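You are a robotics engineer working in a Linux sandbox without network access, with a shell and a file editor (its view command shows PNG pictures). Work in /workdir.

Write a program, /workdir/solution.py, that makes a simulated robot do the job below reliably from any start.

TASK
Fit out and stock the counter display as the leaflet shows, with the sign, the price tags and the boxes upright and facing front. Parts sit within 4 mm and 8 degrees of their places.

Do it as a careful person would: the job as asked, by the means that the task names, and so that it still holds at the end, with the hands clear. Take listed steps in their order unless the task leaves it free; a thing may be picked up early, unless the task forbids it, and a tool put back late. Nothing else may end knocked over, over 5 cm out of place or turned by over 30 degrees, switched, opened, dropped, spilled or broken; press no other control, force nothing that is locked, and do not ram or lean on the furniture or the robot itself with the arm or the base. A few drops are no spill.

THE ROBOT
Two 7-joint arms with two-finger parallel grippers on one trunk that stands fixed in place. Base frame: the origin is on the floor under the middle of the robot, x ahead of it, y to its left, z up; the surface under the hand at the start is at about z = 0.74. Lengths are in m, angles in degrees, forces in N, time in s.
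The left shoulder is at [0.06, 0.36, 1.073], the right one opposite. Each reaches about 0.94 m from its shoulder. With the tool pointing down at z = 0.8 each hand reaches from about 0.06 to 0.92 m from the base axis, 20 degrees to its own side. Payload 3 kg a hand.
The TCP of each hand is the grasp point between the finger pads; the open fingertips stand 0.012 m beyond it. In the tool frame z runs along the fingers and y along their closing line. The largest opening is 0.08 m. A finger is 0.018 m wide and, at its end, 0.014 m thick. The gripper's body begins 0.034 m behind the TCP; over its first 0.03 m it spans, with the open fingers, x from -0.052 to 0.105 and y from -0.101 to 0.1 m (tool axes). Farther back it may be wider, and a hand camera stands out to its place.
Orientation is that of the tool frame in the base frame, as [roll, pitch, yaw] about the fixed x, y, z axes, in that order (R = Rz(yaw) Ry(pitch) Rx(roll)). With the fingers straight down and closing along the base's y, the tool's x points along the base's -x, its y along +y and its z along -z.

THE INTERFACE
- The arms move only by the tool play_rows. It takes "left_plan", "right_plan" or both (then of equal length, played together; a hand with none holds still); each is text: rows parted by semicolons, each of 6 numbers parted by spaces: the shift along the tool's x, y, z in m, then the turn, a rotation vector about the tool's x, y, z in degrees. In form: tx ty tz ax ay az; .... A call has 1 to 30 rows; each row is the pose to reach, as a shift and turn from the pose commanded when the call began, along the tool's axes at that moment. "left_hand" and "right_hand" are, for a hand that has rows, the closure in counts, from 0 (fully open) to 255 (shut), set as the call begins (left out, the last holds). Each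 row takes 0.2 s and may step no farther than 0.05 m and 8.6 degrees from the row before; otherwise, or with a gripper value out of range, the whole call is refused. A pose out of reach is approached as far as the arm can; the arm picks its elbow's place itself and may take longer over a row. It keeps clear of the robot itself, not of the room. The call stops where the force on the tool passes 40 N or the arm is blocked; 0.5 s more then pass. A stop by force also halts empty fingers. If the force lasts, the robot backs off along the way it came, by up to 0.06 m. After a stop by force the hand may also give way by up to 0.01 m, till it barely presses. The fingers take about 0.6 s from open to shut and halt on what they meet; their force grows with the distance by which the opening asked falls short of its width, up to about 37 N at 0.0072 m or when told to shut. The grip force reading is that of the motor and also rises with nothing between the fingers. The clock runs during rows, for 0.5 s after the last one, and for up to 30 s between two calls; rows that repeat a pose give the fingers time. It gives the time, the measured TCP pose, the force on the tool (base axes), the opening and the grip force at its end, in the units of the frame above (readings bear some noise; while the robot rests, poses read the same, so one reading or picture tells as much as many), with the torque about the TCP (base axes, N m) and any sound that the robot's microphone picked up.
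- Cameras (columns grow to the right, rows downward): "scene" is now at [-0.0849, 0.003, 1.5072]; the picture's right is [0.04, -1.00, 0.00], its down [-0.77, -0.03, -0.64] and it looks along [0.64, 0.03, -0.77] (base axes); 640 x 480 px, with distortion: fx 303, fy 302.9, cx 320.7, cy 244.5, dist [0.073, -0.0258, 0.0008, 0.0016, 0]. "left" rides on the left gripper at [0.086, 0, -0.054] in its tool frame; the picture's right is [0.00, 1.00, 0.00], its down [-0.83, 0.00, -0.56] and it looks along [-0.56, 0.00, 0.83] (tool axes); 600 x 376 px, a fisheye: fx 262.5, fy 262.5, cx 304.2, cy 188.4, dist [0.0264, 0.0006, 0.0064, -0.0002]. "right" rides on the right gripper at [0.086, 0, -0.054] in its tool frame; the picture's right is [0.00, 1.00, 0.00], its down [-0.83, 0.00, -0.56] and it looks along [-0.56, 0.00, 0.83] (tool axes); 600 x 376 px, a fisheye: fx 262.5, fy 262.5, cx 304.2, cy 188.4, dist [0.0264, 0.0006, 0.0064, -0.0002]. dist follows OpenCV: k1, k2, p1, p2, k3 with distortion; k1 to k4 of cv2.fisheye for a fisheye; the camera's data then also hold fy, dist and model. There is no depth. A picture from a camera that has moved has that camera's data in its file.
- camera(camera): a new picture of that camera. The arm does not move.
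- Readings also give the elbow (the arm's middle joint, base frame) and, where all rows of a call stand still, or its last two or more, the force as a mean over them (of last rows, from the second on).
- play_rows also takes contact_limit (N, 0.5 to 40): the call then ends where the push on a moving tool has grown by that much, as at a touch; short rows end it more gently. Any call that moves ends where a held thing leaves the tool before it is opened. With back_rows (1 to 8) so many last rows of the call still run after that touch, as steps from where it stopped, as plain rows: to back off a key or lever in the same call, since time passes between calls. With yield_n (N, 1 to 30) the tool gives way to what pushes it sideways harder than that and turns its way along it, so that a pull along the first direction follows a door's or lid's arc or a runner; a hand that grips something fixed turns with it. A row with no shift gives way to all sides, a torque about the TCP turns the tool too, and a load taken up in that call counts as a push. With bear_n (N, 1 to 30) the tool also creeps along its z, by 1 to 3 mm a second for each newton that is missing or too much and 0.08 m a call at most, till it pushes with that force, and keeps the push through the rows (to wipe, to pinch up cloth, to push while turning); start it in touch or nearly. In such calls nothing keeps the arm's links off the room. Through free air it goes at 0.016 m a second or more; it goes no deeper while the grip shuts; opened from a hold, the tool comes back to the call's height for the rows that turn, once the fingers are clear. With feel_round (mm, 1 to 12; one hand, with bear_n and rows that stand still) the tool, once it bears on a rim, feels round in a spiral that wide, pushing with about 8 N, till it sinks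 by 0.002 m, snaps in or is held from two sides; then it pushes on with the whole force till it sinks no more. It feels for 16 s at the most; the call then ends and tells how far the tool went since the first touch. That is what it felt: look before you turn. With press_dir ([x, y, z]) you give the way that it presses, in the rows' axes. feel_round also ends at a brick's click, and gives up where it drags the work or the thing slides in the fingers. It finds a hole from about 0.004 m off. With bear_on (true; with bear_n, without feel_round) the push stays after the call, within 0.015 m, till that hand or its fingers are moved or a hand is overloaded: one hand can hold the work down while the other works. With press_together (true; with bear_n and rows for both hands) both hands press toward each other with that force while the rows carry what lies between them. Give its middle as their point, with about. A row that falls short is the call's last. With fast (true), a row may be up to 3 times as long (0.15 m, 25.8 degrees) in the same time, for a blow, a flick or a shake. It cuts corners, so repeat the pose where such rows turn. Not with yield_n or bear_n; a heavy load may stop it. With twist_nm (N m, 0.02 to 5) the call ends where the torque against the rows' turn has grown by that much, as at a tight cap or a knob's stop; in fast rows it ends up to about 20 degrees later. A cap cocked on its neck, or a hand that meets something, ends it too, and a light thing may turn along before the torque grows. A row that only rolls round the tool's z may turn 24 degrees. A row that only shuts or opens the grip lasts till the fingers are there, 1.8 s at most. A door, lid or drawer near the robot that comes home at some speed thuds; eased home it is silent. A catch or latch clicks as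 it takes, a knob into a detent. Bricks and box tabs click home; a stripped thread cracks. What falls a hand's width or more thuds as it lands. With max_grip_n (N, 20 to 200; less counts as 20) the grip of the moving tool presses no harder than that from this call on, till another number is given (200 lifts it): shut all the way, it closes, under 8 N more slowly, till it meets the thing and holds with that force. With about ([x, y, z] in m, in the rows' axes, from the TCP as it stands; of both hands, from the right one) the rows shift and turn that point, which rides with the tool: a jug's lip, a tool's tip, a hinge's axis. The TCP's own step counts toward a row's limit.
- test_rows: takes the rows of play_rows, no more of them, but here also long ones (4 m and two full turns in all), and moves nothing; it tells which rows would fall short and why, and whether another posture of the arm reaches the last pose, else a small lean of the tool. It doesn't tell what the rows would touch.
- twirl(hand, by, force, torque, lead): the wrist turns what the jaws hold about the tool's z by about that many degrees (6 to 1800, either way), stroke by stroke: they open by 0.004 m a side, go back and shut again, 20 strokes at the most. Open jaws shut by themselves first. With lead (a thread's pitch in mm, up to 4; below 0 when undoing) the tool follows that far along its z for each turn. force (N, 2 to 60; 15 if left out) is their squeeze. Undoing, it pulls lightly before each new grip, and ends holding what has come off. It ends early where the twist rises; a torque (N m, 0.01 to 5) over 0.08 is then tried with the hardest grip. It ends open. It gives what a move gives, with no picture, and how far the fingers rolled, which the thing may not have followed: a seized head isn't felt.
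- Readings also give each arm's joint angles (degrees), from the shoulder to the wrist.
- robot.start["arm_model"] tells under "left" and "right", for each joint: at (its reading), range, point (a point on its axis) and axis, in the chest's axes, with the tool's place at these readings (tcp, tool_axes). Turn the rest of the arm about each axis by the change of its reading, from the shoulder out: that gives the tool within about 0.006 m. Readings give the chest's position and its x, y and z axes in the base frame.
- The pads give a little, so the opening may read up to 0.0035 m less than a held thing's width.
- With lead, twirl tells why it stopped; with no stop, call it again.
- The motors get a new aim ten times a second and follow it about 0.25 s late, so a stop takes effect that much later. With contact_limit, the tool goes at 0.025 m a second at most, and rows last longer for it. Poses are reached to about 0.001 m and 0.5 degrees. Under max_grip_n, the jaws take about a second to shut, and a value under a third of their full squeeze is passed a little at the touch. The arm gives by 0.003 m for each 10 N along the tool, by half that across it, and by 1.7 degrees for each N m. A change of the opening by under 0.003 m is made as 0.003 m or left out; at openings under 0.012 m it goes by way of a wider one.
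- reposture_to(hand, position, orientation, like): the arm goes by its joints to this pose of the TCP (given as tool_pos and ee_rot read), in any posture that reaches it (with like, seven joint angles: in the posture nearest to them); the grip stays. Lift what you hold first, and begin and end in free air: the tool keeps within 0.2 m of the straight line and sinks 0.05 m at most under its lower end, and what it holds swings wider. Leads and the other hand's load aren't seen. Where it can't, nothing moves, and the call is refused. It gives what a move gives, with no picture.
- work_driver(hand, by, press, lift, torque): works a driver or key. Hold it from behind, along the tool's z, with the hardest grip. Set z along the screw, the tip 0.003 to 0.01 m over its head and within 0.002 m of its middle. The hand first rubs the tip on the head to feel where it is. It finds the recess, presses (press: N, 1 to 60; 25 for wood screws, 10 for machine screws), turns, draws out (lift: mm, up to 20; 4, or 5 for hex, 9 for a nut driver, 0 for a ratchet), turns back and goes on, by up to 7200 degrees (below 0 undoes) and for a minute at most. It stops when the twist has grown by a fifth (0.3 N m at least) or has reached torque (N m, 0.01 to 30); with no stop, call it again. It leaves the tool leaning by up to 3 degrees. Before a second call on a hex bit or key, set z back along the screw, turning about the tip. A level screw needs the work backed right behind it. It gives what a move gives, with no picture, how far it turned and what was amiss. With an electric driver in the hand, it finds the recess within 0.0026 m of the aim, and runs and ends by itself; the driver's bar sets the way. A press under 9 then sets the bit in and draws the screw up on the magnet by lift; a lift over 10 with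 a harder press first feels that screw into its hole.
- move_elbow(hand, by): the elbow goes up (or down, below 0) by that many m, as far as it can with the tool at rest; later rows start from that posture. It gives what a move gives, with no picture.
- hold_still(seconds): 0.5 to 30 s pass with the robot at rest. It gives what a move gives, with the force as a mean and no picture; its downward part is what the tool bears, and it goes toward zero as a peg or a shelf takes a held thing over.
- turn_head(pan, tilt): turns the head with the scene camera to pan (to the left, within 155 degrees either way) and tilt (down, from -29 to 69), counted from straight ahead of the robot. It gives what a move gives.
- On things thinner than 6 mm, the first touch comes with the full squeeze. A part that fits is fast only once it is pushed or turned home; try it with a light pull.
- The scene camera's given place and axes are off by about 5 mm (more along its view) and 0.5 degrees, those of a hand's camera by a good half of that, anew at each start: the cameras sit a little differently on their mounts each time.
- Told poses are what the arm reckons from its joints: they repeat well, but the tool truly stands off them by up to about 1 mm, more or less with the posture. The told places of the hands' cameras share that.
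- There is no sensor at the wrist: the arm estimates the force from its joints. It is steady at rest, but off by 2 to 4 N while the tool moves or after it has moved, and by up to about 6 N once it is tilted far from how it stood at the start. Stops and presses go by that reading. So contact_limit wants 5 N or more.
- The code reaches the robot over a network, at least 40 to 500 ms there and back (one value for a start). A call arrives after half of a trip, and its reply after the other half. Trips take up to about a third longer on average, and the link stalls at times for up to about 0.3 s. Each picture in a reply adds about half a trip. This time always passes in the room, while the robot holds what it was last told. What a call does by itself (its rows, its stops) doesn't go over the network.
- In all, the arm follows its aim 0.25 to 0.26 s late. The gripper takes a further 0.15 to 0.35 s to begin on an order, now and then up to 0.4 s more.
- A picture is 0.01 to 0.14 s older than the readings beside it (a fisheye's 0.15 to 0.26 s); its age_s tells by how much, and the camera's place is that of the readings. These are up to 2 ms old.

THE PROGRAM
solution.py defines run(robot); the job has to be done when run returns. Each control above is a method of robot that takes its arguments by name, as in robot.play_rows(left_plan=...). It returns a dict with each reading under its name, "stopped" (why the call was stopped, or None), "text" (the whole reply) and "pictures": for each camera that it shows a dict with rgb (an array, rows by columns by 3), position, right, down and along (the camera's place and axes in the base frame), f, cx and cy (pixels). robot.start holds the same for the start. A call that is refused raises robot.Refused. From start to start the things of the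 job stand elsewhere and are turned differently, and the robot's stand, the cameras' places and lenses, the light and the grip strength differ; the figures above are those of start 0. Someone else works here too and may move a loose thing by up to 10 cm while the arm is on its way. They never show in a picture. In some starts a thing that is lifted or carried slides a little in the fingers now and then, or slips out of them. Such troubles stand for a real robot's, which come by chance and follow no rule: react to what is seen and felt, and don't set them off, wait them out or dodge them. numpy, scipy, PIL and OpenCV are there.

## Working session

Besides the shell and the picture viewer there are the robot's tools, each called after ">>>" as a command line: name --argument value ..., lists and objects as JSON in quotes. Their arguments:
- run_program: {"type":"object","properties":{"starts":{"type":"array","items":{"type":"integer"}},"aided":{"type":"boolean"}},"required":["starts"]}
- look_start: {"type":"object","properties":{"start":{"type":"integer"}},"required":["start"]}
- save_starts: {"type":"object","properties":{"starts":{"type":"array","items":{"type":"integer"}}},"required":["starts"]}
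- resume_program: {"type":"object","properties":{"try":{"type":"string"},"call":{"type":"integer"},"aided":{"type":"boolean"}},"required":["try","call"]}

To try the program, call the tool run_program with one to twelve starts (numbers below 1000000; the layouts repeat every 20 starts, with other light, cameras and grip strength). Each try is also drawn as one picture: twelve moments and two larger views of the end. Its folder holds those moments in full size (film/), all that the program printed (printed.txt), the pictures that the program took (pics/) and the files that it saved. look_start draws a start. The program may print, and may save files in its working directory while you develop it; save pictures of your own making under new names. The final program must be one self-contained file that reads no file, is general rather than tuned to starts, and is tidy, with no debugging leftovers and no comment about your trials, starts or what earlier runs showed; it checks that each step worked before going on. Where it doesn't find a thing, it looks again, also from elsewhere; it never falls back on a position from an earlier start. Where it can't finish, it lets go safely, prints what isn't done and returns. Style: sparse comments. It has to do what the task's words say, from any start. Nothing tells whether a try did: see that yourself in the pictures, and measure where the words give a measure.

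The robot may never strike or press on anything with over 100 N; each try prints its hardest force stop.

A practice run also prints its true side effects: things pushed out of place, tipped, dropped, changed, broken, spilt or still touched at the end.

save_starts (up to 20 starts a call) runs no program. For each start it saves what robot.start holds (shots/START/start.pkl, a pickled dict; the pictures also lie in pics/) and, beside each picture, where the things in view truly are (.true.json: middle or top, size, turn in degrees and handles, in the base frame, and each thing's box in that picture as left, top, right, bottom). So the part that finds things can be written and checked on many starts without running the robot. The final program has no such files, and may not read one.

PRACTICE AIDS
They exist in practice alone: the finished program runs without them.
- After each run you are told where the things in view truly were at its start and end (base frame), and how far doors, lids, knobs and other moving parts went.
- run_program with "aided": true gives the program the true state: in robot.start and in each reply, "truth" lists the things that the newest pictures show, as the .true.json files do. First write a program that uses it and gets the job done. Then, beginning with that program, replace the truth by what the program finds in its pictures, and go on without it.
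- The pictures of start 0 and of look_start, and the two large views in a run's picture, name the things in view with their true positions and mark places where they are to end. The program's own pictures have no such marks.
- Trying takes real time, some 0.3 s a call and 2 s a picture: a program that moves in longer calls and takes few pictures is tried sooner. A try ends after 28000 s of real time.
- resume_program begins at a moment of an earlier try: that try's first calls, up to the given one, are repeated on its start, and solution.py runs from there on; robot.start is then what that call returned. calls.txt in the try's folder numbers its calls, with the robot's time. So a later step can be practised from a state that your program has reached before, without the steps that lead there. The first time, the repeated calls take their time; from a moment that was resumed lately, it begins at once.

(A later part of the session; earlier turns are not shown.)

```bash
cd /workdir && cat src/p5_job.py dev/hooks.py dev/anom.py dev/lib.py
```

```text
# ---------------------------------------------------------------- the job

PARK = {'left': shift(0.32, 0.62, 1.15) @ DOWN, 'right': shift(0.32, -0.62, 1.15) @ DOWN}
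TABLE_TOP = block(0, 2000, -1500, 1500, 700, 748)


def rim_points(thing):
    a, b, c = np.array(thing.kind.half) / MM
    return apply(thing.pose, grid(np.linspace(-a, a, 5), both([b + 1]), [c + 1 if thing.kind.form != 'roll' else 12]))


def overlap(a, b):
    return clearance(a.pose[None], [Solid(np.eye(4), np.array(a.kind.half) * [0.9, 0.6, 0.6])], [b.solid])[0] < 0


class Job:
    def __init__(self, robot):
        self.body = Body(robot)
        self.steps = leaflet_steps()
        self.display = None
        self.fixtures = [TABLE_TOP]
        self.stock, self.done = [], {}

    # ---- what is where

    def things(self):
        return self.stock + list(self.done.values())

    def obstacles(self, but=None):
        return self.fixtures + [t.solid for t in self.things() if t is not but]

    def blockers(self, thing):
        return self.obstacles(thing) + (holder(thing) if thing.kind.form == 'plate' else [])

    def wanted(self, kind):
        return sum(p.kind == kind and p.name not in self.done for p in self.steps)

    def park(self, hand):
        if norm(self.body.tool(hand)[:3, 3] - PARK[hand][:3, 3]) > 0.02:
            self.body.travel(hand, PARK[hand], self.obstacles())
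            self.body.untwist(hand)

    def go(self, hand, pose, held=None, grip=None):
        self.park(HANDS[1 - HANDS.index(hand)])
        load = held and held.solid._replace(pose=inv(grip))
        self.body.travel(hand, pose, self.obstacles(held), load)

    def look_at(self, centre, points, distance, hands=HANDS, yaw=0, asides=(0,)):
        choices = [(cost + 2 * norm(centre - self.body.chains[hand].points[0]), hand, pose) for hand in hands
                   for cost, pose in self.body.vantages(hand, centre, points, distance, yaw, asides, self.obstacles())]
        if not choices:
            raise Setback('no place to look from')
        _, hand, pose = min(choices, key=lambda c: c[0])
        self.go(hand, pose)
        self.body.untwist(hand)
        return self.body.look(hand)

    def look_closely(self, thing, hand, yaw):
        """A picture of one thing from above and, unless it is a roll, a little from its front."""
        front = np.sign((turn('z', yaw) @ DOWN)[:3, 1] @ thing.pose[:3, 1]) or 1
        aside = {'plate': 0.4, 'box': 0.3, 'roll': 0}[thing.kind.form] * front
        top = raised(thing.pose, thing.kind.half[2] * 0.7)[:3, 3]
        distance = 0.155 + 0.7 * thing.kind.half[0]
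        return self.look_at(top, rim_points(thing), distance, [hand], yaw, (aside, -aside) if aside else (0, -0.2, 0.2))

    def survey(self):
        for hand in HANDS:
            self.body.travel(hand, PARK[hand], self.obstacles())
        scene = self.body.look('scene')
        self.fixtures += [s for _, pose in spot_leaflet(scene)[:1] for s in placed(pose, [LEAFLET._replace(half=LEAFLET.half + 0.015)])]
        glimpses = {k: spot(scene, k, (0.55, 0, footing(k)), 0.8, 4 * MM) for k in (SIGN, DIVIDER, BOX, SILVER, RED, GREEN)}
        self.stock = [Thing(k, pose) for k, found in glimpses.items() for _, pose in found[:self.wanted(k)]]
        self.measure_display(spot_display(scene)[0][1])
        for kinds in ((RED,), (GREEN,), (SILVER,), (BOX,), (SIGN, DIVIDER, *TAGS.values())):
            rough = [t for t in self.stock if t.kind in kinds]
            centre = np.mean([t.pose[:3, 3] for t in rough], 0)
            if SIGN in kinds:
                centre = centre - [0.03, 0, 0.02]
            view = self.look_at(centre, np.concatenate([rim_points(t) for t in rough]), 0.33)
            self.stock = [t for t in self.stock if t not in rough]
            for kind in kinds:
                self.stock += self.detect(view, kind, centre, 0.28)[:self.wanted(kind)]
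        dev('survey', self)  #DEV

    def measure_display(self, rough):
        solids = placed(rough, DISPLAY)
        points = apply(rough, grid((-220, -110, 0, 110, 220), (-150, 0, 150), [120]))
        self.fixtures += solids
        views = []
        for hand, yaws in (('left', (20, -45, -110)), ('right', (-20, 45, 110))):
            views += [self.look_at(apply(rough, (0, 0, 0.05)), points, 0.31, [hand], yaw) for yaw in yaws]
            self.body.whites[hand] = np.median([v.white for v in views[-3:]], 0)
        fit, self.body.mounts = calibrate(views, spot_display(views[1], rough)[0][1], [t.solid for t in self.stock])
        dev('calibrated', self, fit)  #DEV
        self.display = fit.pose
        self.fixtures = self.fixtures[:-len(solids)] + placed(fit.pose, DISPLAY)

    def detect(self, view, kind, centre, extent):
        """The things of this kind in a picture that aren't known yet, surest first."""
        found = []
        for score, pose in spot(view, kind, (*centre[:2], footing(kind)), extent, 2 * MM):
            thing = Thing(kind, pose)
            if not any(overlap(thing, other) for other in self.things()):
                fit = fit_thing([view], thing, self.blockers(thing), spread(10, 10, 0.3, 0, 0, 5), (5, 4, 3, 2, 2), kind == BOX)
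                if fit.support > 0.55 and fit.count > 15:
                    thing.pose = fit.pose
                    if thing.pose[0, 1] < 0 if kind.form == 'plate' else thing.pose[0, 0] < 0:
                        thing.pose = thing.pose @ turn('z', 180)
                    found.append((score * fit.support, thing))
        return [thing for _, thing in sorted(found, key=lambda f: -f[0])]

    # ---- one part

    def pick(self, grasp):
        body, hand, thing = self.body, grasp.hand, grasp.thing
        view = self.look_closely(thing, hand, twist(thing.pose @ grasp.pick))
        fit = fit_thing([view], thing, self.blockers(thing), spread(5, 5, 0.3, 0, 0, 3), creases=thing.kind == BOX)
        dev('pre', self, view, thing, fit)  #DEV
        if fit.support < 0.55:
            self.stock.remove(thing)
            self.stock += self.detect(view, thing.kind, thing.pose[:3, 3], 0.2)[:1]
            raise Setback('it has moved')
        thing.pose = fit.pose
        tool = thing.pose @ grasp.pick
        body.grip(hand, grasp.wide)
        reach = thing.kind.half[2] - grasp.pick[2, 3] + 30 * MM
        above = raised(tool, reach) if thing.kind.form != 'roll' else tool @ shift(z=-reach)
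        self.go(hand, above)
        body.settle(hand, above)
        view = body.look(hand)
        dev('near', self, view, thing)  #DEV
        if body.feel(hand, tool, 7, 4 * MM) > 3 * MM:
            body.line(hand, above)
            raise Setback('the fingers met something')
        body.settle(hand, tool)
        body.grip(hand, 0)
        grip = inv(thing.pose) @ body.tool(hand)
        grip[1, 3] = grasp.pick[1, 3]
        view = body.look(hand)
        dev('gripped', self, view, thing, grip)  #DEV
        if body.line(hand, raised(body.tool(hand), lift_height(thing.kind) + 8 * MM), stride=0.01):
            raise Setback('stopped')
        view = body.look(hand)
        dev('lifted', self, view, thing, grip)  #DEV
        return grasp.grip @ inv(grasp.pick) @ grip

    def put(self, grasp, grip):
        body, hand, thing = self.body, grasp.hand, grasp.thing
        tool = grasp.release @ grip
        above = raised(tool, lift_height(thing.kind) + 8 * MM - (0 if thing.kind.form == 'plate' else 10 * MM))
        self.go(hand, above, thing, grip)
        body.settle(hand, above)
        view = body.look(hand)
        dev('hover', self, view, thing, grip)  #DEV
        plate = thing.kind.form == 'plate'
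        short = body.feel(hand, raised(tool, -(2.5 if plate else 1) * MM), 10 if plate else 7)
        dev('down', self, hand, thing, short)  #DEV
        body.grip(hand, grasp.slack)
        dev('open', self, hand, thing)  #DEV
        back = body.tool(hand)
        body.line(hand, back @ shift(z=-0.03) if thing.kind.form == 'roll' else raised(back, 0.035), stride=0.008)

    def do(self, place):
        goal = self.display @ place.pose
        grasp = choose_grasp(self.body.chains, [t for t in self.stock if t.kind == place.kind], goal, self.obstacles)
        if not grasp:
            raise Setback('no grasp')
        dev('grasp', self, place, grasp)  #DEV
        thing = grasp.thing
        self.put(grasp, self.pick(grasp))
        thing.pose = goal
        self.stock.remove(thing)
        self.done[place.name] = thing
        self.body.grip(grasp.hand, OPEN)
        view = self.look_closely(thing, grasp.hand, twist(self.body.tool(grasp.hand)))
        fit = fit_thing([view], thing, self.blockers(thing), spread(4, 4, 1, 0, 1, 3), creases=thing.kind == BOX)
        dev('post', self, view, thing, fit)  #DEV

    def work(self):
        self.survey()
        for place in self.steps:
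            for _ in range(3):
                try:
                    self.do(place)
                    break
                except Setback as setback:
                    print(f'{place.name}: {setback}')
                    dev('note', self, 'SETBACK', str(setback))  #DEV
        for hand in HANDS:
            self.park(hand)


def run(robot):
    Job(robot).work()


# ================= dev hooks
import pickle, time, traceback
LOG = open('log.txt', 'w'); REC = []; STATE = {'n': 0, 'truth': None, 'pic': None, 'calls': 0}
NAMES = {'sign': 'header sign', 'divider': 'shelf divider', 'box': 'mini cling film box', 'silver roll': 'mini cling film roll', 'red roll': 'snack bag roll'}
def log(*a): LOG.write(' '.join(str(x) for x in a) + '\n'); LOG.flush()
def fmt(v, d=1): return '[' + ' '.join('%.*f' % (d, x) for x in v) + ']'
UN = np.array([MM] * 3 + [DEG] * 3)
def vs_truth(kind, pose):
    name = NAMES.get(kind.name, kind.name.replace(' tag', ' price tag'))
    c = [t for t in STATE['truth'] or [] if t['name'] == name]
    if not c: return ''
    t = min(c, key=lambda t: norm(np.array(t['centre']) - pose[:3, 3])); e = apply(inv(level(pose)), t['centre']) / MM
    if norm(e) > 130: return ''
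    return 'true%s y%.0f t%s' % (fmt(e), (t['yaw'] - heading(pose) + 90) % 180 - 90, t['tilt'])
class Spy:
    def __init__(s, r): s.r = r; s.start = r.start; s.Refused = r.Refused; STATE['truth'] = r.start.get('truth')
    def __getattr__(s, name):
        f = getattr(s.r, name)
        def call(**kw):
            STATE['calls'] += 1
            try: r = f(**kw)
            except s.r.Refused as e: log('REFUSED', name, e); raise
            if r.get('truth'): STATE['truth'] = r['truth']
            if name == 'camera':
                STATE['n'] += 1; p = dict(r['pictures'][kw['camera']]); ok, png = cv2.imencode('.png', p.pop('rgb')); p['png'] = png
                p['state'] = {k: v for k, v in {**(REC[-1][3] if REC else s.start), **r}.items() if k not in ('pictures', 'text', 'arm_model')}; p['camera'] = kw['camera']
                pickle.dump(p, open('p%03d.pkl' % STATE['n'], 'wb'))
            elif name != 'test_rows':
                h = kw.get('hand') or ('left' if 'left_plan' in kw else 'right')
                REC.append((STATE['calls'], name, {k: v for k, v in kw.items()}, {k: v for k, v in r.items() if k != 'pictures'}))
                if name != 'play_rows': log('   #%d' % STATE['calls'], name, h, r.get(h + '_joint angles'))
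                if r['stopped'] and 'contact_limit' not in kw: log('   #%d STOP' % STATE['calls'], r['stopped'][:150])
                extra = [l for l in r['text'].split('\n') if 'sound' in l.lower() or 'heard' in l.lower()]
                if extra: log('   #%d' % STATE['calls'], extra)
            return r
        return call
EV = []
def dev(what, job, *a):
    b = job.body; n = STATE['n']; ev = dict(what=what, pic=n, call=STATE['calls'], mounts=dict(b.mounts), whites=dict(b.whites), display=job.display,
        things=[(t.kind.name, t.pose.copy()) for t in job.things()], truth=STATE['truth'])
    for x in a:
        if isinstance(x, Thing): ev['kind'] = x.kind.name; ev['pose'] = x.pose.copy(); ev['index'] = job.things().index(x) if x in job.things() else None
        elif isinstance(x, Fit): ev['fit'] = tuple(x)
        elif isinstance(x, np.ndarray) and x.shape == (4, 4): ev['grip'] = x.copy()
    EV.append(ev); pre = '  %s p%d #%d' % (what, n, STATE['calls'])
    if what == 'calibrated':
        t = [t for t in STATE['truth'] or [] if t['name'] == 'counter display']
        log(pre, '%.2f' % a[0].support, fmt(a[0].pose[:3, 3] / MM), '%.1f' % heading(a[0].pose), t and (t[0]['centre'], t[0]['yaw']))
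    elif what == 'survey': log(pre, len(job.stock), '; '.join(t.kind.name[:3] + vs_truth(t.kind, t.pose)[4:-3] for t in job.stock))
    elif what == 'grasp':
        g = a[1]; z = g.grip[:3, 2]
        log('%s: %s c%.1f s%.0f cam%+d ln%.0f rl%.0f rel%s t=%.0f' % (a[0].name, g.hand[0], g.cost, g.grip[0, 3] / MM, np.sign(g.grip[0, 0]), np.arcsin(z[0]) / DEG, np.arctan2(z[1], -z[2]) / DEG, fmt(offset(job.display @ a[0].pose, g.release)[1:3] / MM, 0), b.reading['t']))
    elif what in ('pre', 'post'):
        v, t, f = a; log(pre, 'sup%.2f' % f.support, fmt(offset(t.pose, f.pose) / UN), vs_truth(t.kind, f.pose))
    elif what in ('gripped', 'lifted', 'hover'):
        v, t, g = a[:3]; h = v.hand; T = b.tool(h) @ inv(g)
        log(pre, 'op%.1f' % (b.opening(h) / MM), 'F' + fmt(b.reading[h + '_ft_force']), vs_truth(t.kind, T), *(['fit%.2f/%d' % (a[3].support, a[3].count), fmt(offset(T, a[3].pose) / UN)] if len(a) > 3 else []))
    elif what == 'down': log(pre, 'short%.1f' % (a[2] / MM), 'F' + fmt(b.reading[a[0] + '_ft_force']), (b.reading['stopped'] or '')[:30], 'q' + fmt(b.reading[a[0] + '_joint angles'], 0))
    elif what == 'note': log(pre, *[x for x in a if isinstance(x, (str, int, float))])
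_run = run
def run(robot):
    t0 = time.time()
    try: _run(Spy(robot))
    except Exception: log(traceback.format_exc()); print(traceback.format_exc()[-600:])
    pickle.dump((EV, REC), open('ev.pkl', 'wb')); log('real %.0f s cpu %.0f' % (time.time() - t0, time.process_time()))
import sys,re,glob
import numpy as np
def vec(s): return np.array([float(x) for x in s.split()])
for run in sorted(sum([glob.glob('/workdir/runs/'+a) for a in sys.argv[1:]],[])):
    print('==',run.split('/')[-1]); head=''
    for l in open(run+'/log.txt'):
        l=l.rstrip(); bad=False
        if not l.startswith(' '):
            if re.match(r'[a-z ,]+: [lr] c',l): head=l; continue
            bad=True
        if 'reposture' in l and 'REFUSED' not in l: continue
        w=l.split()[0] if l.split() else ''
        m=re.search(r'true\[([^\]]*)\] y(\S+) t(\S+)',l)
        if m and w in('pre','post','gripped','lifted','hover'):
            e=vec(m.group(1))
            if norm:=np.linalg.norm(e):
                if 'roll' in head: bad|= (abs(e[0])>4 or abs(e[1])>2 or abs(e[2])>2) and norm<25
                else: bad|=abs(e).max()>2.1 or abs(float(m.group(2)))>1 or float(m.group(3))>1
        if w in('pre','post'):
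            m=re.search(r'sup(\S+) \[([^\]]*)\]',l); e=vec(m.group(2))
            bad|=float(m.group(1))<0.62 or abs(e[:3]).max()>(5 if w=='pre' else 3.3) or abs(e[3:]).max()>2.5
        if w=='down': bad|=float(re.search(r'short(\S+)',l).group(1))>4.5
        if w in('note',) or 'STOP' in l or 'REFUSED' in l or w.startswith('#'): bad=True
        if bad:
            if head: print(head); head=''
            print(l[:170])
import sys,pickle,glob,time
for f in sorted(glob.glob('/workdir/src/p*.py')): exec(compile(open(f).read(),f,'exec'))
np.set_printoptions(precision=2,suppress=True,linewidth=170)
def load(f): return pickle.load(open(f,'rb'))
def tpose(t): return shift(*t['centre'])@turn('z',t['yaw'])
def tool_of(st,h): return frame(st[h+'_tool_pos'],Rotation.from_euler('xyz',st[h+'_ee_rot'],degrees=True).as_matrix())
def hand_of(name): return 'right' if name in('red','green','dr0','dr1','dr2','rackr') else 'left'
def dview(n,name,mounts=None):
    p=load(f'/workdir/data/{n}/{name}.pkl')
    if name=='scene': return View(p)
    h=hand_of(name); return View(p,mounts[h] if mounts else np.eye(4),None,h,p['state'][h+'_opening'])
KN={'header sign':SIGN,'shelf divider':DIVIDER,'mini cling film box':BOX,'mini cling film roll':SILVER,'snack bag roll':RED,**{c+' price tag':k for c,k in TAGS.items()}}
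def truth(n): return load(f'/workdir/data/{n}/start.pkl')['truth']
def tdisp(TT):
    t=[t for t in TT if t['name']=='counter display'][0]; T=tpose(t); T[2,3]=TABLE; return T
def draw(v,solids,blockers=(),sc=2,creases=True,flip=True,col=(0,0,255),im=None):
    if im is None:
        im=(np.clip(v.rgb*(0.6+0.4*v.usable[...,None])*190,0,255)).astype(np.uint8)[:,:,::-1]
        im=cv2.resize(im,None,fx=sc,fy=sc,interpolation=cv2.INTER_CUBIC)
    for s in solids:
        P=outline(s,v.eye,creases)[0]
        if len(P):
            for u in (v.project(P[~hidden(P,v.eye,blockers)])+0.5)*sc-0.5:
                if abs(u).max()<5000: cv2.circle(im,(int(round(u[0])),int(round(u[1]))),1,col,-1)
    return np.ascontiguousarray(im[::-1,::-1]) if flip and v.fisheye else im
def tile(ims,cols,out='/workdir/tmp/a.png'):
    h=max(i.shape[0] for i in ims);w=max(i.shape[1] for i in ims)
    M=np.zeros(((len(ims)+cols-1)//cols*h,cols*w,3),np.uint8)
    for k,i in enumerate(ims): M[k//cols*h:k//cols*h+i.shape[0],k%cols*w:k%cols*w+i.shape[1]]=i
    cv2.imwrite(out,M)
def crop(v,solids,P,w=60,h=40,sc=5,more=()):
    im=draw(v,solids,sc=sc,flip=False); im=draw(v,more,sc=sc,flip=False,col=(0,255,0),im=im); u=v.project(np.array([P]))[0]*sc
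    im=np.pad(im,((900,900),(900,900),(0,0))); x,y=int(u[0])+900,int(u[1])+900
    return np.ascontiguousarray(im[y-h*sc:y+h*sc,x-w*sc:x+w*sc][::-1,::-1])
def rview(run,n,ev=None):
    p=load(f'{run}/p{n:03d}.pkl'); p['rgb']=cv2.imdecode(p['png'],1); h=p['camera']
    if h=='scene': return View(p)
    st=p['state']
    if h+'_tool_pos' not in st: st=[r for r in load(f'{run}/ev.pkl')[1] if r[0]<=ev['call']][-1][3]
    return View(p,ev['mounts'][h] if ev else np.eye(4),ev['whites'].get(h) if ev else None,h,st[h+'_opening'])
KINDS={k.name:k for k in [DIVIDER,SIGN,BOX,GREEN,RED,SILVER,*TAGS.values()]}
def evs(run): return load(f'{run}/ev.pkl')[0]
NAMES = {'sign': 'header sign', 'divider': 'shelf divider', 'box': 'mini cling film box', 'silver roll': 'mini cling film roll', 'red roll': 'snack bag roll'}
def true_of(e,pose,lim=0.02):
    name=NAMES.get(e['kind'],e['kind'].replace(' tag',' price tag'))
    c=[t for t in e['truth'] or [] if t['name']==name and norm(np.array(t['centre'])-pose[:3,3])<lim]
    return c[0] if c else None
def world(e,skip=True):
    ths=[Thing(KINDS[k],p) for i,(k,p) in enumerate(e['things']) if not(skip and i==e.get('index'))]
    return placed(e['display'],DISPLAY)+[t.solid for t in ths]
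RUNS=sorted(glob.glob('/workdir/runs/01[01]_*'))
import os
def rawview(run,n,mounts,whites,R,call):
    p=load(f"{run}/p{n:03d}.pkl"); p['rgb']=cv2.imdecode(p['png'],1); h=p['camera']; st=p['state']
    if h=='scene': return View(p)
    if h+'_tool_pos' not in st: st=[r for r in R if r[0]<=call][-1][3]
    v=View(p,mounts[h],whites.get(h),h,st[h+'_opening']); v.reading=tool_of(st,h); return v
def recal(run,E,R):
    if not os.path.exists(run+'/recal.pkl'):
        e=E[0]; vs=[rawview(run,n,{h:np.eye(4) for h in HANDS},e['whites'],R,3) for n in range(2,8)]
        f,m=calibrate(vs,e['fit'][0],[Thing(KINDS[k],p).solid for k,p in e['things']]); pickle.dump((f.pose,m),open(run+'/recal.pkl','wb'))
    return load(run+'/recal.pkl')
def each(whats,form=None,runs=None):
    for run in runs or RUNS:
        E,R=load(run+'/ev.pkl'); old=run.split('/')[-1]<'012'
        if old: disp,mounts=recal(run,E,R)
        for e in E:
            if e['what'] in whats and (form is None or KINDS[e['kind']].form in form):
                if old: e['mounts'],e['display']=mounts,disp
                e['run']=run; e['R']=R; e['E']=E
                yield e,rawview(run,e['pic'],e['mounts'],e['whites'],R,e['call'])
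```

```bash
cd /workdir; ls runs | tail -30; head -60 runs/011_start41/log.txt
```

```text
004_start13
005_start13
006_start13
007_start20
008_start21
008_start22
008_start23
008_start24
008_start25
008_start26
008_start27
008_start28
008_start29
008_start30
009_start31
009_start32
009_start33
009_start34
009_start35
009_start36
009_start37
009_start38
009_start39
010_start13
011_start41
011_start42
011_start43
011_start44
011_start45
011_start46
  calibrated p7 #18 0.74 [605.1 30.7 740.1] -94.4 ([0.605, 0.03, 0.797], -95.0)
   #30 reposture_to left [54.8, -22.0, 1.7, 148.4, 1.0, 53.4, 56.0]
  survey p12 #31 20 red[-1.7 87.5 0.2] y4 ; red[0.7 -1.1 0.2] y-0 ; red; gre; gre; gre; sil[1.2 0.6 0.2] y-0 ; sil[1.7 -0.5 0.2] y-0 ; sil[1.3 -0.1 0.2] y-0 ; box[-0.3 0.4 -0.3] y-0; box[-0.5 0.5 -0.3] y-0; box[0.1 0.1 -0.3] y-1; box[0.1 0.0 -0.3] y-1; sig[-0.1 -1.2 0.1] y0; div[-0.9 -1.2 0.0] y-1; div[-0.3 0.4 0.0] y1; yel[-1.1 -1.3 0.0] y-0; gre[-0.3 -0.2 0.0] y0; whi[-1.2 -1.1 -0.0] y0; red[0.4 -0.3 0.0] y0
upper divider: r c1.4 s4 cam-1 ln0 rl0 rel[-0 0] t=71
   #33 reposture_to left [-45.9, -35.1, 0.9, 140.3, 0.6, 74.5, -45.7]
  pre p13 #35 sup0.96 [-1.9 -0.3 -0.0 -0.0 -0.0 -0.7] true[1.1 -0.8 0.0] y0 t0
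  gripped p15 #46 op3.5 F[0.8 0.4 0.0] true[1.0 0.1 0.0] y0 t0
  lifted p16 #48 op3.5 F[-0.3 -1.2 0.0] true[0.9 -0.5 -0.3] y0 t0
  hover p17 #54 op3.5 F[-0.5 0.1 -1.3] true[-0.4 0.1 -0.4] y-0 t0
  down p17 #55 short2.2 F[-0.3 -1.0 4.5]  q[21 46 14 80 -12 56 42]
  post p18 #60 sup1.00 [-0.1 0.4 -0.3 -0.0 0.2 0.5] true[-0.5 -1.3 -0.2] y-0 t0
lower divider: l c1.6 s3 cam-1 ln0 rl0 rel[0 0] t=130
   #64 reposture_to left [24.7, -6.3, -0.1, 151.5, 0.3, 35.0, -68.2]
  pre p19 #65 sup1.00 [0.6 0.7 -0.0 -0.0 0.0 0.7] true[-0.9 -0.3 0.0] y0 t0
  gripped p21 #77 op3.5 F[-0.4 -0.3 0.5] true[-1.0 0.6 0.0] y0 t0
  lifted p22 #79 op3.5 F[-0.4 -1.1 0.0] true[-0.7 0.2 0.0] y0 t0
  hover p23 #85 op3.5 F[0.0 -1.6 0.1] true[-0.7 0.3 0.1] y0 t1
  down p23 #86 short1.7 F[0.0 -0.9 3.1]  q[24 28 10 121 -10 32 37]
  post p24 #91 sup1.00 [0.1 -0.3 -0.3 -0.0 0.2 0.3] true[-1.2 -0.1 -0.5] y0 t0
sign: l c1.1 s-25 cam-1 ln0 rl0 rel[0 0] t=187
  pre p25 #93 sup1.00 [0.6 0.1 -0.0 0.0 0.0 0.4] true[-0.7 -0.3 0.1] y0 t0
  gripped p27 #105 op2.6 F[-1.6 -1.4 0.1] true[-0.7 -0.1 0.1] y0 t0
  lifted p28 #107 op2.6 F[0.1 -0.9 -0.1] true[-0.5 0.2 0.2] y-0 t0
  hover p29 #113 op2.6 F[-0.4 -0.7 0.6] true[-1.0 -0.4 0.0] y0 t0
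  down p29 #114 short29.0 F[0.7 -0.7 1.7] stopped in row 14 (left hand): q[19 46 9 62 -7 72 -67]
  post p30 #119 sup0.28 [2.2 3.0 0.3 0.0 -0.0 -0.8] true[0.2 -3.7 13.7] y0 t8
yellow tag: l c1.1 s-1 cam-1 ln0 rl0 rel[0 0] t=235
  pre p31 #121 sup0.97 [-0.1 -0.4 -0.0 0.0 0.0 0.2] true[-0.9 -0.9 0.0] y-0 t0
  gripped p33 #130 op2.6 F[-0.2 -1.0 0.1] true[-1.0 0.1 0.0] y-0 t0
  lifted p34 #132 op2.6 F[-0.5 -0.3 0.7] true[-0.6 0.2 -0.2] y-0 t0
  hover p35 #137 op2.6 F[-1.0 0.1 0.5] true[0.0 0.2 0.1] y0 t0
  down p35 #138 short1.5 F[-0.5 0.2 3.1]  q[15 26 6 117 -4 36 -70]
  post p36 #143 sup0.99 [0.6 0.4 -0.1 -0.0 0.4 0.3] true[-1.0 -0.3 -0.9] y-1 t0
green tag: r c1.0 s0 cam+1 ln-0 rl0 rel[0 0] t=279
   #147 reposture_to right [66.4, 8.3, 2.2, 136.5, 0.0, 35.0, -19.1]
  pre p37 #148 sup0.96 [-2.1 0.8 -0.0 -0.0 -0.0 0.1] true[1.8 -1.0 0.0] y0 t0
  gripped p39 #160 op2.6 F[0.3 -1.2 -0.1] true[1.8 0.5 0.0] y0 t0
  lifted p40 #162 op2.6 F[1.8 -1.1 -0.8] true[1.3 -0.2 -0.2] y0 t0
  hover p41 #167 op2.6 F[0.3 0.3 -0.5] true[1.4 -0.3 0.4] y-0 t1
  down p41 #168 short1.9 F[-1.4 2.6 2.3]  q[37 28 -10 115 8 38 -63]
  post p42 #173 sup0.81 [-1.3 1.1 -0.1 -0.0 -0.1 0.2] true[2.6 -1.6 -1.0] y-1 t0
white tag: l c0.9 s-0 cam-1 ln0 rl0 rel[-0 0] t=335
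   #175 reposture_to right [-45.9, -34.7, 1.0, 139.8, 0.7, 74.7, -45.7]
   #178 reposture_to left [32.9, -0.4, 33.3, 148.6, -0.1, 31.6, -25.6]
  pre p43 #179 sup0.99 [0.0 0.9 0.0 0.0 0.0 0.2] true[-1.2 -0.9 -0.0] y-0 t0
  gripped p45 #189 op2.6 F[0.2 -1.0 1.1] true[-0.3 0.2 -0.0] y-0 t0
  lifted p46 #191 op2.6 F[-0.9 -0.6 0.4] true[-0.6 0.4 0.2] y1 t0
  hover p47 #196 op2.6 F[0.2 -0.7 0.1] true[-0.6 0.0 -0.4] y0 t0
  down p47 #197 short0.7 F[0.9 -0.4 2.2]  q[13 19 11 144 -14 17 -57]
  post p48 #202 sup0.82 [-0.6 -0.1 -0.2 0.0 0.2 0.5] true[-0.2 -0.4 -1.6] y-0 t0
red tag: r c1.2 s0 cam+1 ln-0 rl0 rel[-0 0] t=391
   #206 reposture_to right [73.0, 23.2, -1.2, 113.9, 0.4, 42.8, -15.9]
  pre p49 #207 sup0.94 [-1.6 0.6 -0.0 -0.0 0.0 0.2] true[2.0 -0.9 0.0] y-0 t0
  gripped p51 #217 op2.6 F[0.8 -2.0 -0.6] true[2.0 0.2 0.0] y-0 t0
  lifted p52 #219 op2.6 F[0.2 0.7 -0.9] true[1.4 0.1 0.3] y-0 t0
  hover p53 #224 op2.6 F[-0.8 0.8 -0.2] true[1.5 -0.6 0.1] y-1 t0
  down p53 #225 short0.7 F[-1.7 3.6 0.0]  q[46 22 -8 138 9 20 -56]
  post p54 #230 sup0.76 [-1.6 0.5 -0.1 -0.0 0.1 0.3] true[2.4 -1.5 -1.8] y-1 t0
box, back: l c1.8 s-39 cam-1 ln0 rl0 rel[-0 0] t=444
   #232 reposture_to right [-45.6, -35.4, 0.5, 140.4, 0.2, 74.7, -45.3]
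```

View /workdir/start0/pics/000_scene.png

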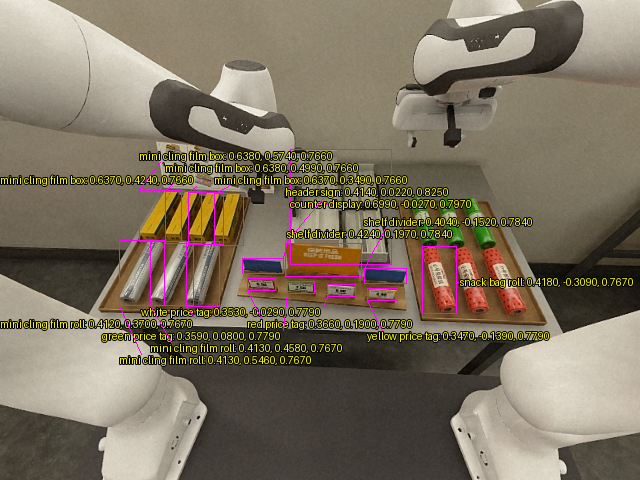

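```bash
cd /workdir && ls runs/011_start42 | head -20; ls runs/011_start42/film; cat tmp/t11.py; cat tmp/u18.py; du -sh runs; df -h /workdir | tail -1
```

```text
calls.txt
ev.pkl
film
film.png
log.txt
p001.pkl
p002.pkl
p003.pkl
p004.pkl
p005.pkl
p006.pkl
p007.pkl
p008.pkl
p009.pkl
p010.pkl
p011.pkl
p012.pkl
p013.pkl
p014.pkl
p015.pkl
00_0s.png
01_35s.png
02_73s.png
03_126s.png
04_180s.png
05_258s.png
06_364s.png
07_509s.png
08_664s.png
09_821s.png
10_962s.png
11_1114s.png
exec(open('/workdir/dev/lib.py').read())
W=load('tmp/worlds.pkl'); KK={k.name:k for k in KN.values()}; KK[GREEN.name]=GREEN
thr=float(sys.argv[1])
for n in map(int,sys.argv[2:]):
    D,th,L=W[n]; things=[Thing(KK[k],T) for k,T in th]; st=load(f'data/{n}/start.pkl'); chains={h:Chain(st,h) for h in('left','right')}; done=[]
    T0=time.time(); steps=leaflet_steps()
    others=lambda x:placed(D,DISPLAY)+[t.solid for t in things+done if t is not x]+[block(0,2000,-1000,1000,700,748)]
    def show(name,g):
        t=g.thing; z=g.grip[:3,2]; tool=g.release@g.grip; o=others(t); q=chains[g.hand].solve(np.array([t.pose@g.pick,tool]))[0]/DEG; r=offset(goal,g.release)/MM
        if g.cost>thr: print('%2d %-18s %s c%4.1f s%3.0f cam%+d ln%3.0f rl%3.0f dr%2.0f,%2.0f sl%4.1f f%4.1f b%4.1f elb %3.0f %3.0f j7 %4.0f %4.0f'%(n,name,g.hand[0],g.cost,g.grip[0,3]/MM,np.sign(g.grip[0,0]),np.arcsin(z[0])/DEG,np.arctan2(z[1],-z[2])/DEG,r[2],r[1],g.slack/MM,clearance(tool[None],fingers(g.slack),o)[0]/MM,clearance(tool[None],PALM+WRIST,o)[0]/MM,*q[:,3],*q[:,6]))
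    for pl in steps:
        mine=[t for t in things if t.kind==pl.kind]; goal=D@pl.pose
        g=choose_grasp(chains,mine,goal,others); t=g.thing if g else mine[0]
        if g: show(pl.name,g)
        if not g or g.cost>14:
            goal=D@[p for p in steps if p.name=='silver roll, front'][0].pose
            g=choose_grasp(chains,mine,goal,others)
            if g and pl.kind.form=='roll':
                show('  stage',g); t=g.thing; t.pose=goal; goal=D@pl.pose; g=choose_grasp(chains,[t],goal,others)
            if g: show(pl.name,g)
            else: print(n,pl.name,'NONE')
        things.remove(t); done.append(Thing(t.kind,D@pl.pose))
    print(n,'time %.0f'%(time.time()-T0))
exec(open('/workdir/dev/lib.py').read())
import warnings; warnings.simplefilter('ignore')
U=np.array([MM]*3+[DEG]*3)
def show(res,f):
    for key,r in sorted(res.items()):
        r=np.array(r); print('%-12s'%(key,),len(r),*f(r))
nm=lambda k:k.name if k.name[-3:]!='tag' else 'tag'
if 'near' in sys.argv:
  res={}
  for e,v in each(('near',)):
    k=KINDS[e['kind']]; t=Thing(k,e['pose']); bl=world(e)+(holder(t) if k.form=='plate' else [])
    f=fit_thing([v],t,bl,spread(1.5,2,0.3,0,0,1),(10,7,4,3,2)); tr=true_of(e,f.pose)
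    c=np.array(tr['centre']) if tr else np.full(3,np.nan); ax=v.tool[:3,:2]/MM
    t2=Thing(k,t.pose@shift(0,0.012,0)); t3=Thing(k,t.pose@shift(0.03,0,0))
    res.setdefault(nm(k),[]).append(np.r_[(c-t.pose[:3,3])@ax,(c-f.pose[:3,3])@ax,(f.pose[:3,3]-t.pose[:3,3])@ax,f.support,[fit_thing([v],x,bl,spread(1.5,2,0.3,0,0,1),(10,7,4,3,2)).support for x in (t2,t3)]])
  show(res,lambda r:(np.nanmean(r,0)[:6].round(1),np.nanstd(r,0)[:6].round(1),np.nanmax(abs(r),0)[:6].round(1),r[:,6].min().round(2),r[:,7:].max(0)))
if 'face' in sys.argv:
  res={}; ramp0=ramp
  for e,v in each(('pre','post'),('plate','box')):
    for i,(kn,pose) in enumerate(e['things']):
        k=KINDS[kn]
        if k.form=='roll' or k==DIVIDER or norm(pose[:3,3]-v.eye)>0.3 or (k==BOX and i!=e['index']): continue
        t=Thing(k,e['fit'][0] if i==e['index'] else pose); got=[]
        def ramp(x,a,b): got.append(x); return ramp0(x,a,b)
        bl=placed(e['display'],DISPLAY)+[Thing(KINDS[a],p).solid for j,(a,p) in enumerate(e['things']) if j!=i]
        r=faces_backward(v,t,bl); ramp=ramp0
        if got: res.setdefault((nm(k),int(np.sign(apply(inv(t.pose),v.eye)[1])),i==e['index']),[]).append([got[0],r])
  show(res,lambda r:('%.4f %.4f'%(r[:,0].min(),r[:,0].max()),r[:,1].sum()))
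if 'hover' in sys.argv:
  res={}
  for e,v in each(('hover',)):
    k=KINDS[e['kind']]; g=e['grip']; D=e['display']; Dt=tdisp(e['E'][0]['truth']); T0=v.reading@inv(g)
    T=v.tool@inv(fit_held_plate(v,k,g,spread(4,1,0.7,0.3,0.7,0.3))) if k.form=='plate' else T0
    end=apply(T,[[k.half[0],0,-k.half[2]-.02],[-k.half[0],0,-k.half[2]-.02]]); end=end[(end@v.tool[:3,0]).argmax()]
    fd=fit_display(v,D,world(e)[len(DISPLAY):]+[Thing(k,T).solid._replace(half=np.array(k.half)+2*MM)],end)
    tr=true_of(e,T); c=np.array(tr['centre']) if tr else np.full(3,np.nan); ax=v.tool[:3,:2]/MM
    dd=(apply(fd.pose@inv(D),T[:3,3])-T[:3,3]); dt=(Dt[:3,3]-D[:3,3])*[1,1,0]
    res.setdefault(nm(k),[]).append(np.r_[(c-T0[:3,3]-dt)@ax,(c-T[:3,3]-dt+dd*[1,1,0])@ax,(T[:3,3]-T0[:3,3])@ax,dd@ax,fd.support,fd.count])
  show(res,lambda r:(np.nanmean(r,0)[:8].round(1),np.nanstd(r,0)[:8].round(1),np.nanmax(abs(r),0)[:4].round(1),r[:,8:].min(0)))
if 'slide' in sys.argv:
  res={}
  for (e0,v0),(e1,v1) in zip(each(('gripped',),('box','roll')),each(('hover',),('box','roll'))):
    k=KINDS[e0['kind']]; g=e0['grip']; S,n=slide(v0,v1,k,g); x=(offset(np.eye(4),S)/U)[[0,2,4]]
    rs=np.random.default_rng(e0['pic']).normal(size=3)*[4,3,4]
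    v1.tool=v1.tool@inv(nudge([rs[0]*MM,0,rs[1]*MM,0,rs[2]*DEG,0])); S2,n2=slide(v0,v1,k,g); x2=(offset(np.eye(4),S2)/U)[[0,2,4]]
    res.setdefault(k.name,[]).append(np.r_[x,x2-rs-x,n,n2])
    if abs(x).max()>1.6 or abs(x2-rs-x).max()>3: print(e0['run'][-2:],e1['pic'],k.name,x,'%.2f %.2f'%(n,n2),x2-rs-x)
  show(res,lambda r:(np.sqrt((r**2).mean(0)).round(1),r[:,6].min().round(2)))
1.1G	runs
/dev/vda        252G  2.6G   79G   4% /
```

View /workdir/runs/011_start42/film.png

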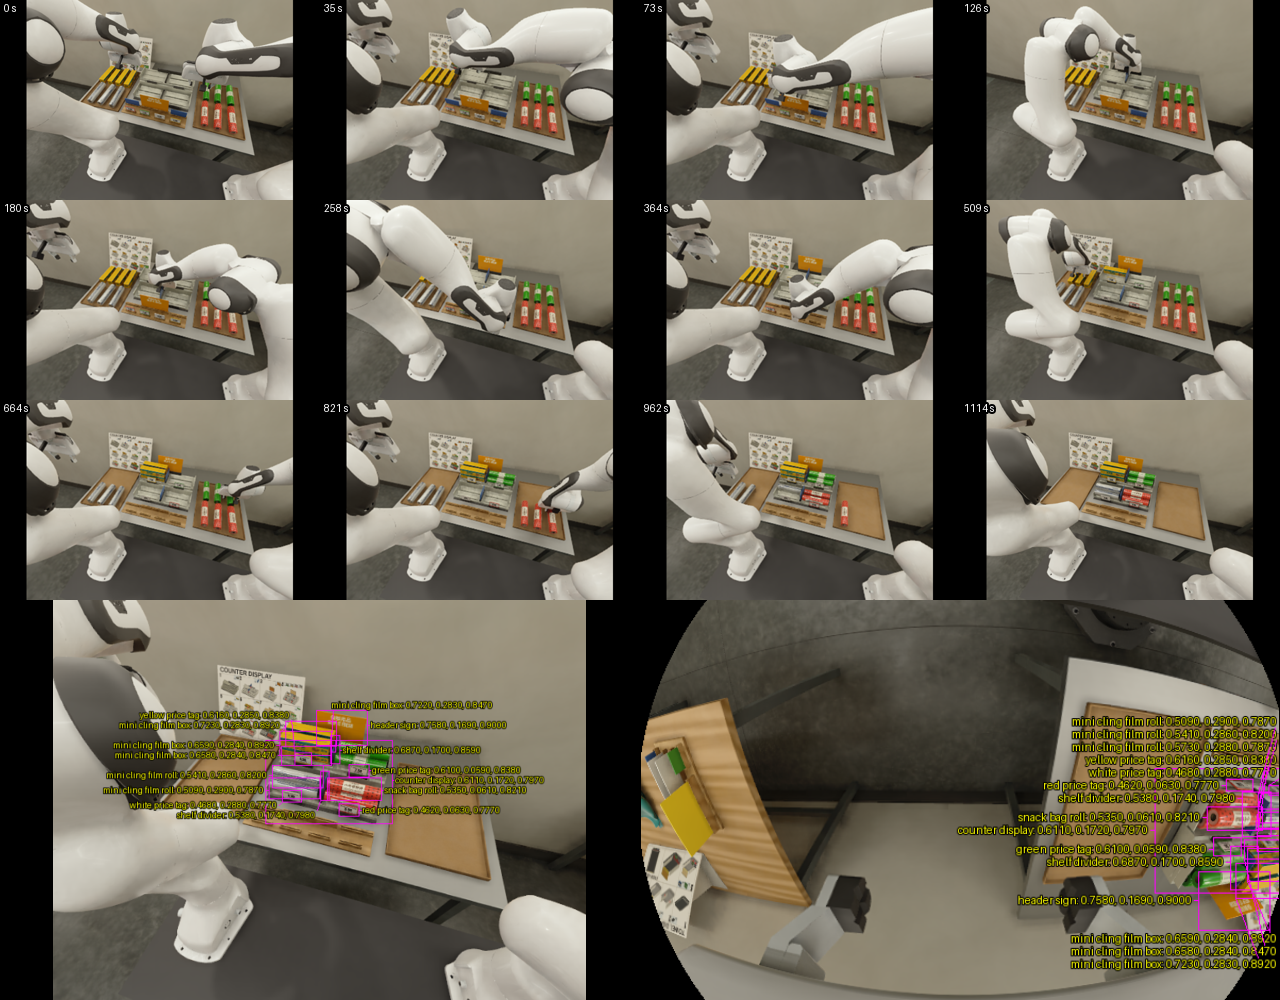

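```bash
cd /workdir && python3 tmp/t11.py 6 0 7 8 14 19 2>&1 | tail -70
```

```text
 0 green roll, back   l c 9.6 s 64 cam+1 ln  9 rl-31 dr10, 0 sl56.0 f 2.8 b10.8 elb  64  38 j7 -129 -179
 0 green roll, front  r c 6.4 s-55 cam+1 ln -5 rl 18 dr 9,-1 sl56.0 f 2.8 b13.9 elb 125  59 j7 -180 -167
 0 green roll, top    r c 8.2 s-35 cam-1 ln  0 rl 26 dr11,-9 sl56.0 f 1.4 b 6.6 elb 120  57 j7  -21   10
 0 red roll, back     r c 6.8 s-66 cam-1 ln -2 rl 24 dr11,-7 sl56.0 f 3.1 b 6.8 elb 150  79 j7 -175   -5
 0 silver roll, back  l c 6.2 s-66 cam-1 ln  2 rl 34 dr11,-8 sl56.0 f 3.4 b10.2 elb 149  79 j7 -179   61
0 time 73
 7 green roll, back   l c12.8 s 62 cam+1 ln 17 rl  2 dr 1,-0 sl56.0 f11.6 b 8.0 elb  95  36 j7   34 -167
 7 green roll, front  l c 9.6 s-61 cam+1 ln  1 rl  3 dr 8,-7 sl56.0 f 3.5 b10.4 elb  45  71 j7 -136 -161
 7 green roll, top    l c10.2 s 63 cam+1 ln 18 rl -4 dr 3, 0 sl56.0 f 3.7 b13.3 elb  95  37 j7   32 -168
 7 red roll, back     l c10.5 s-87 cam-1 ln  1 rl 22 dr 8,-7 sl56.0 f 3.3 b 3.0 elb 101  46 j7   64   35
 7 red roll, front    l c 6.0 s-80 cam-1 ln  1 rl  0 dr 5,-4 sl52.0 f 3.0 b 9.7 elb  77  51 j7   62   27
 7 silver roll, back  l c 6.6 s-66 cam-1 ln  0 rl 34 dr10,-8 sl56.0 f 3.3 b 9.5 elb 153 102 j7  -59   57
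7 time 85
 8 green roll, back   l c14.5 s 53 cam+1 ln 16 rl  3 dr 3,-1 sl56.0 f14.3 b 4.4 elb  45  36 j7   33 -174
8 green roll, back NONE
 8 green roll, front  l c 7.4 s-59 cam+1 ln -3 rl 11 dr 9,-4 sl52.0 f 3.0 b12.8 elb  60  62 j7 -136 -164
 8 green roll, top    r c19.3 s-87 cam+1 ln  8 rl 25 dr11,-9 sl56.0 f-1.0 b 2.9 elb  89  38 j7   -5 -143
 8 green roll, top    l c 8.8 s-71 cam-1 ln -0 rl 25 dr11,-9 sl56.0 f 2.2 b 5.4 elb 117  70 j7   43   24
 8 red roll, back     r c 7.1 s-72 cam-1 ln -2 rl 23 dr11,-7 sl56.0 f 3.3 b 7.0 elb 151  59 j7 -183   17
 8 silver roll, back  l c 6.3 s-67 cam-1 ln  5 rl 35 dr11,-9 sl56.0 f 2.7 b11.2 elb 143 114 j7 -185   59
8 time 90
14 sign               r c 7.6 s 89 cam+1 ln-32 rl  0 dr 0, 0 sl17.0 f92.7 b85.0 elb 137  47 j7 -116  -87
14 red roll, back     r c 6.3 s 69 cam+1 ln -0 rl 26 dr11,-6 sl56.0 f 3.0 b12.1 elb 151 120 j7  -16   -2
14 silver roll, back  l c 8.6 s-65 cam-1 ln  4 rl 33 dr 9,-9 sl52.0 f 3.0 b 9.2 elb 156 130 j7   22  -92
14 time 67
19 sign               l c11.8 s-88 cam-1 ln 49 rl  0 dr 0, 0 sl17.0 f92.9 b53.1 elb 145  39 j7 -142  -98
19 silver roll, back  l c 8.0 s-68 cam-1 ln  2 rl 34 dr10,-9 sl56.0 f 3.2 b10.2 elb 157 130 j7   12  -96
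19 time 58
```

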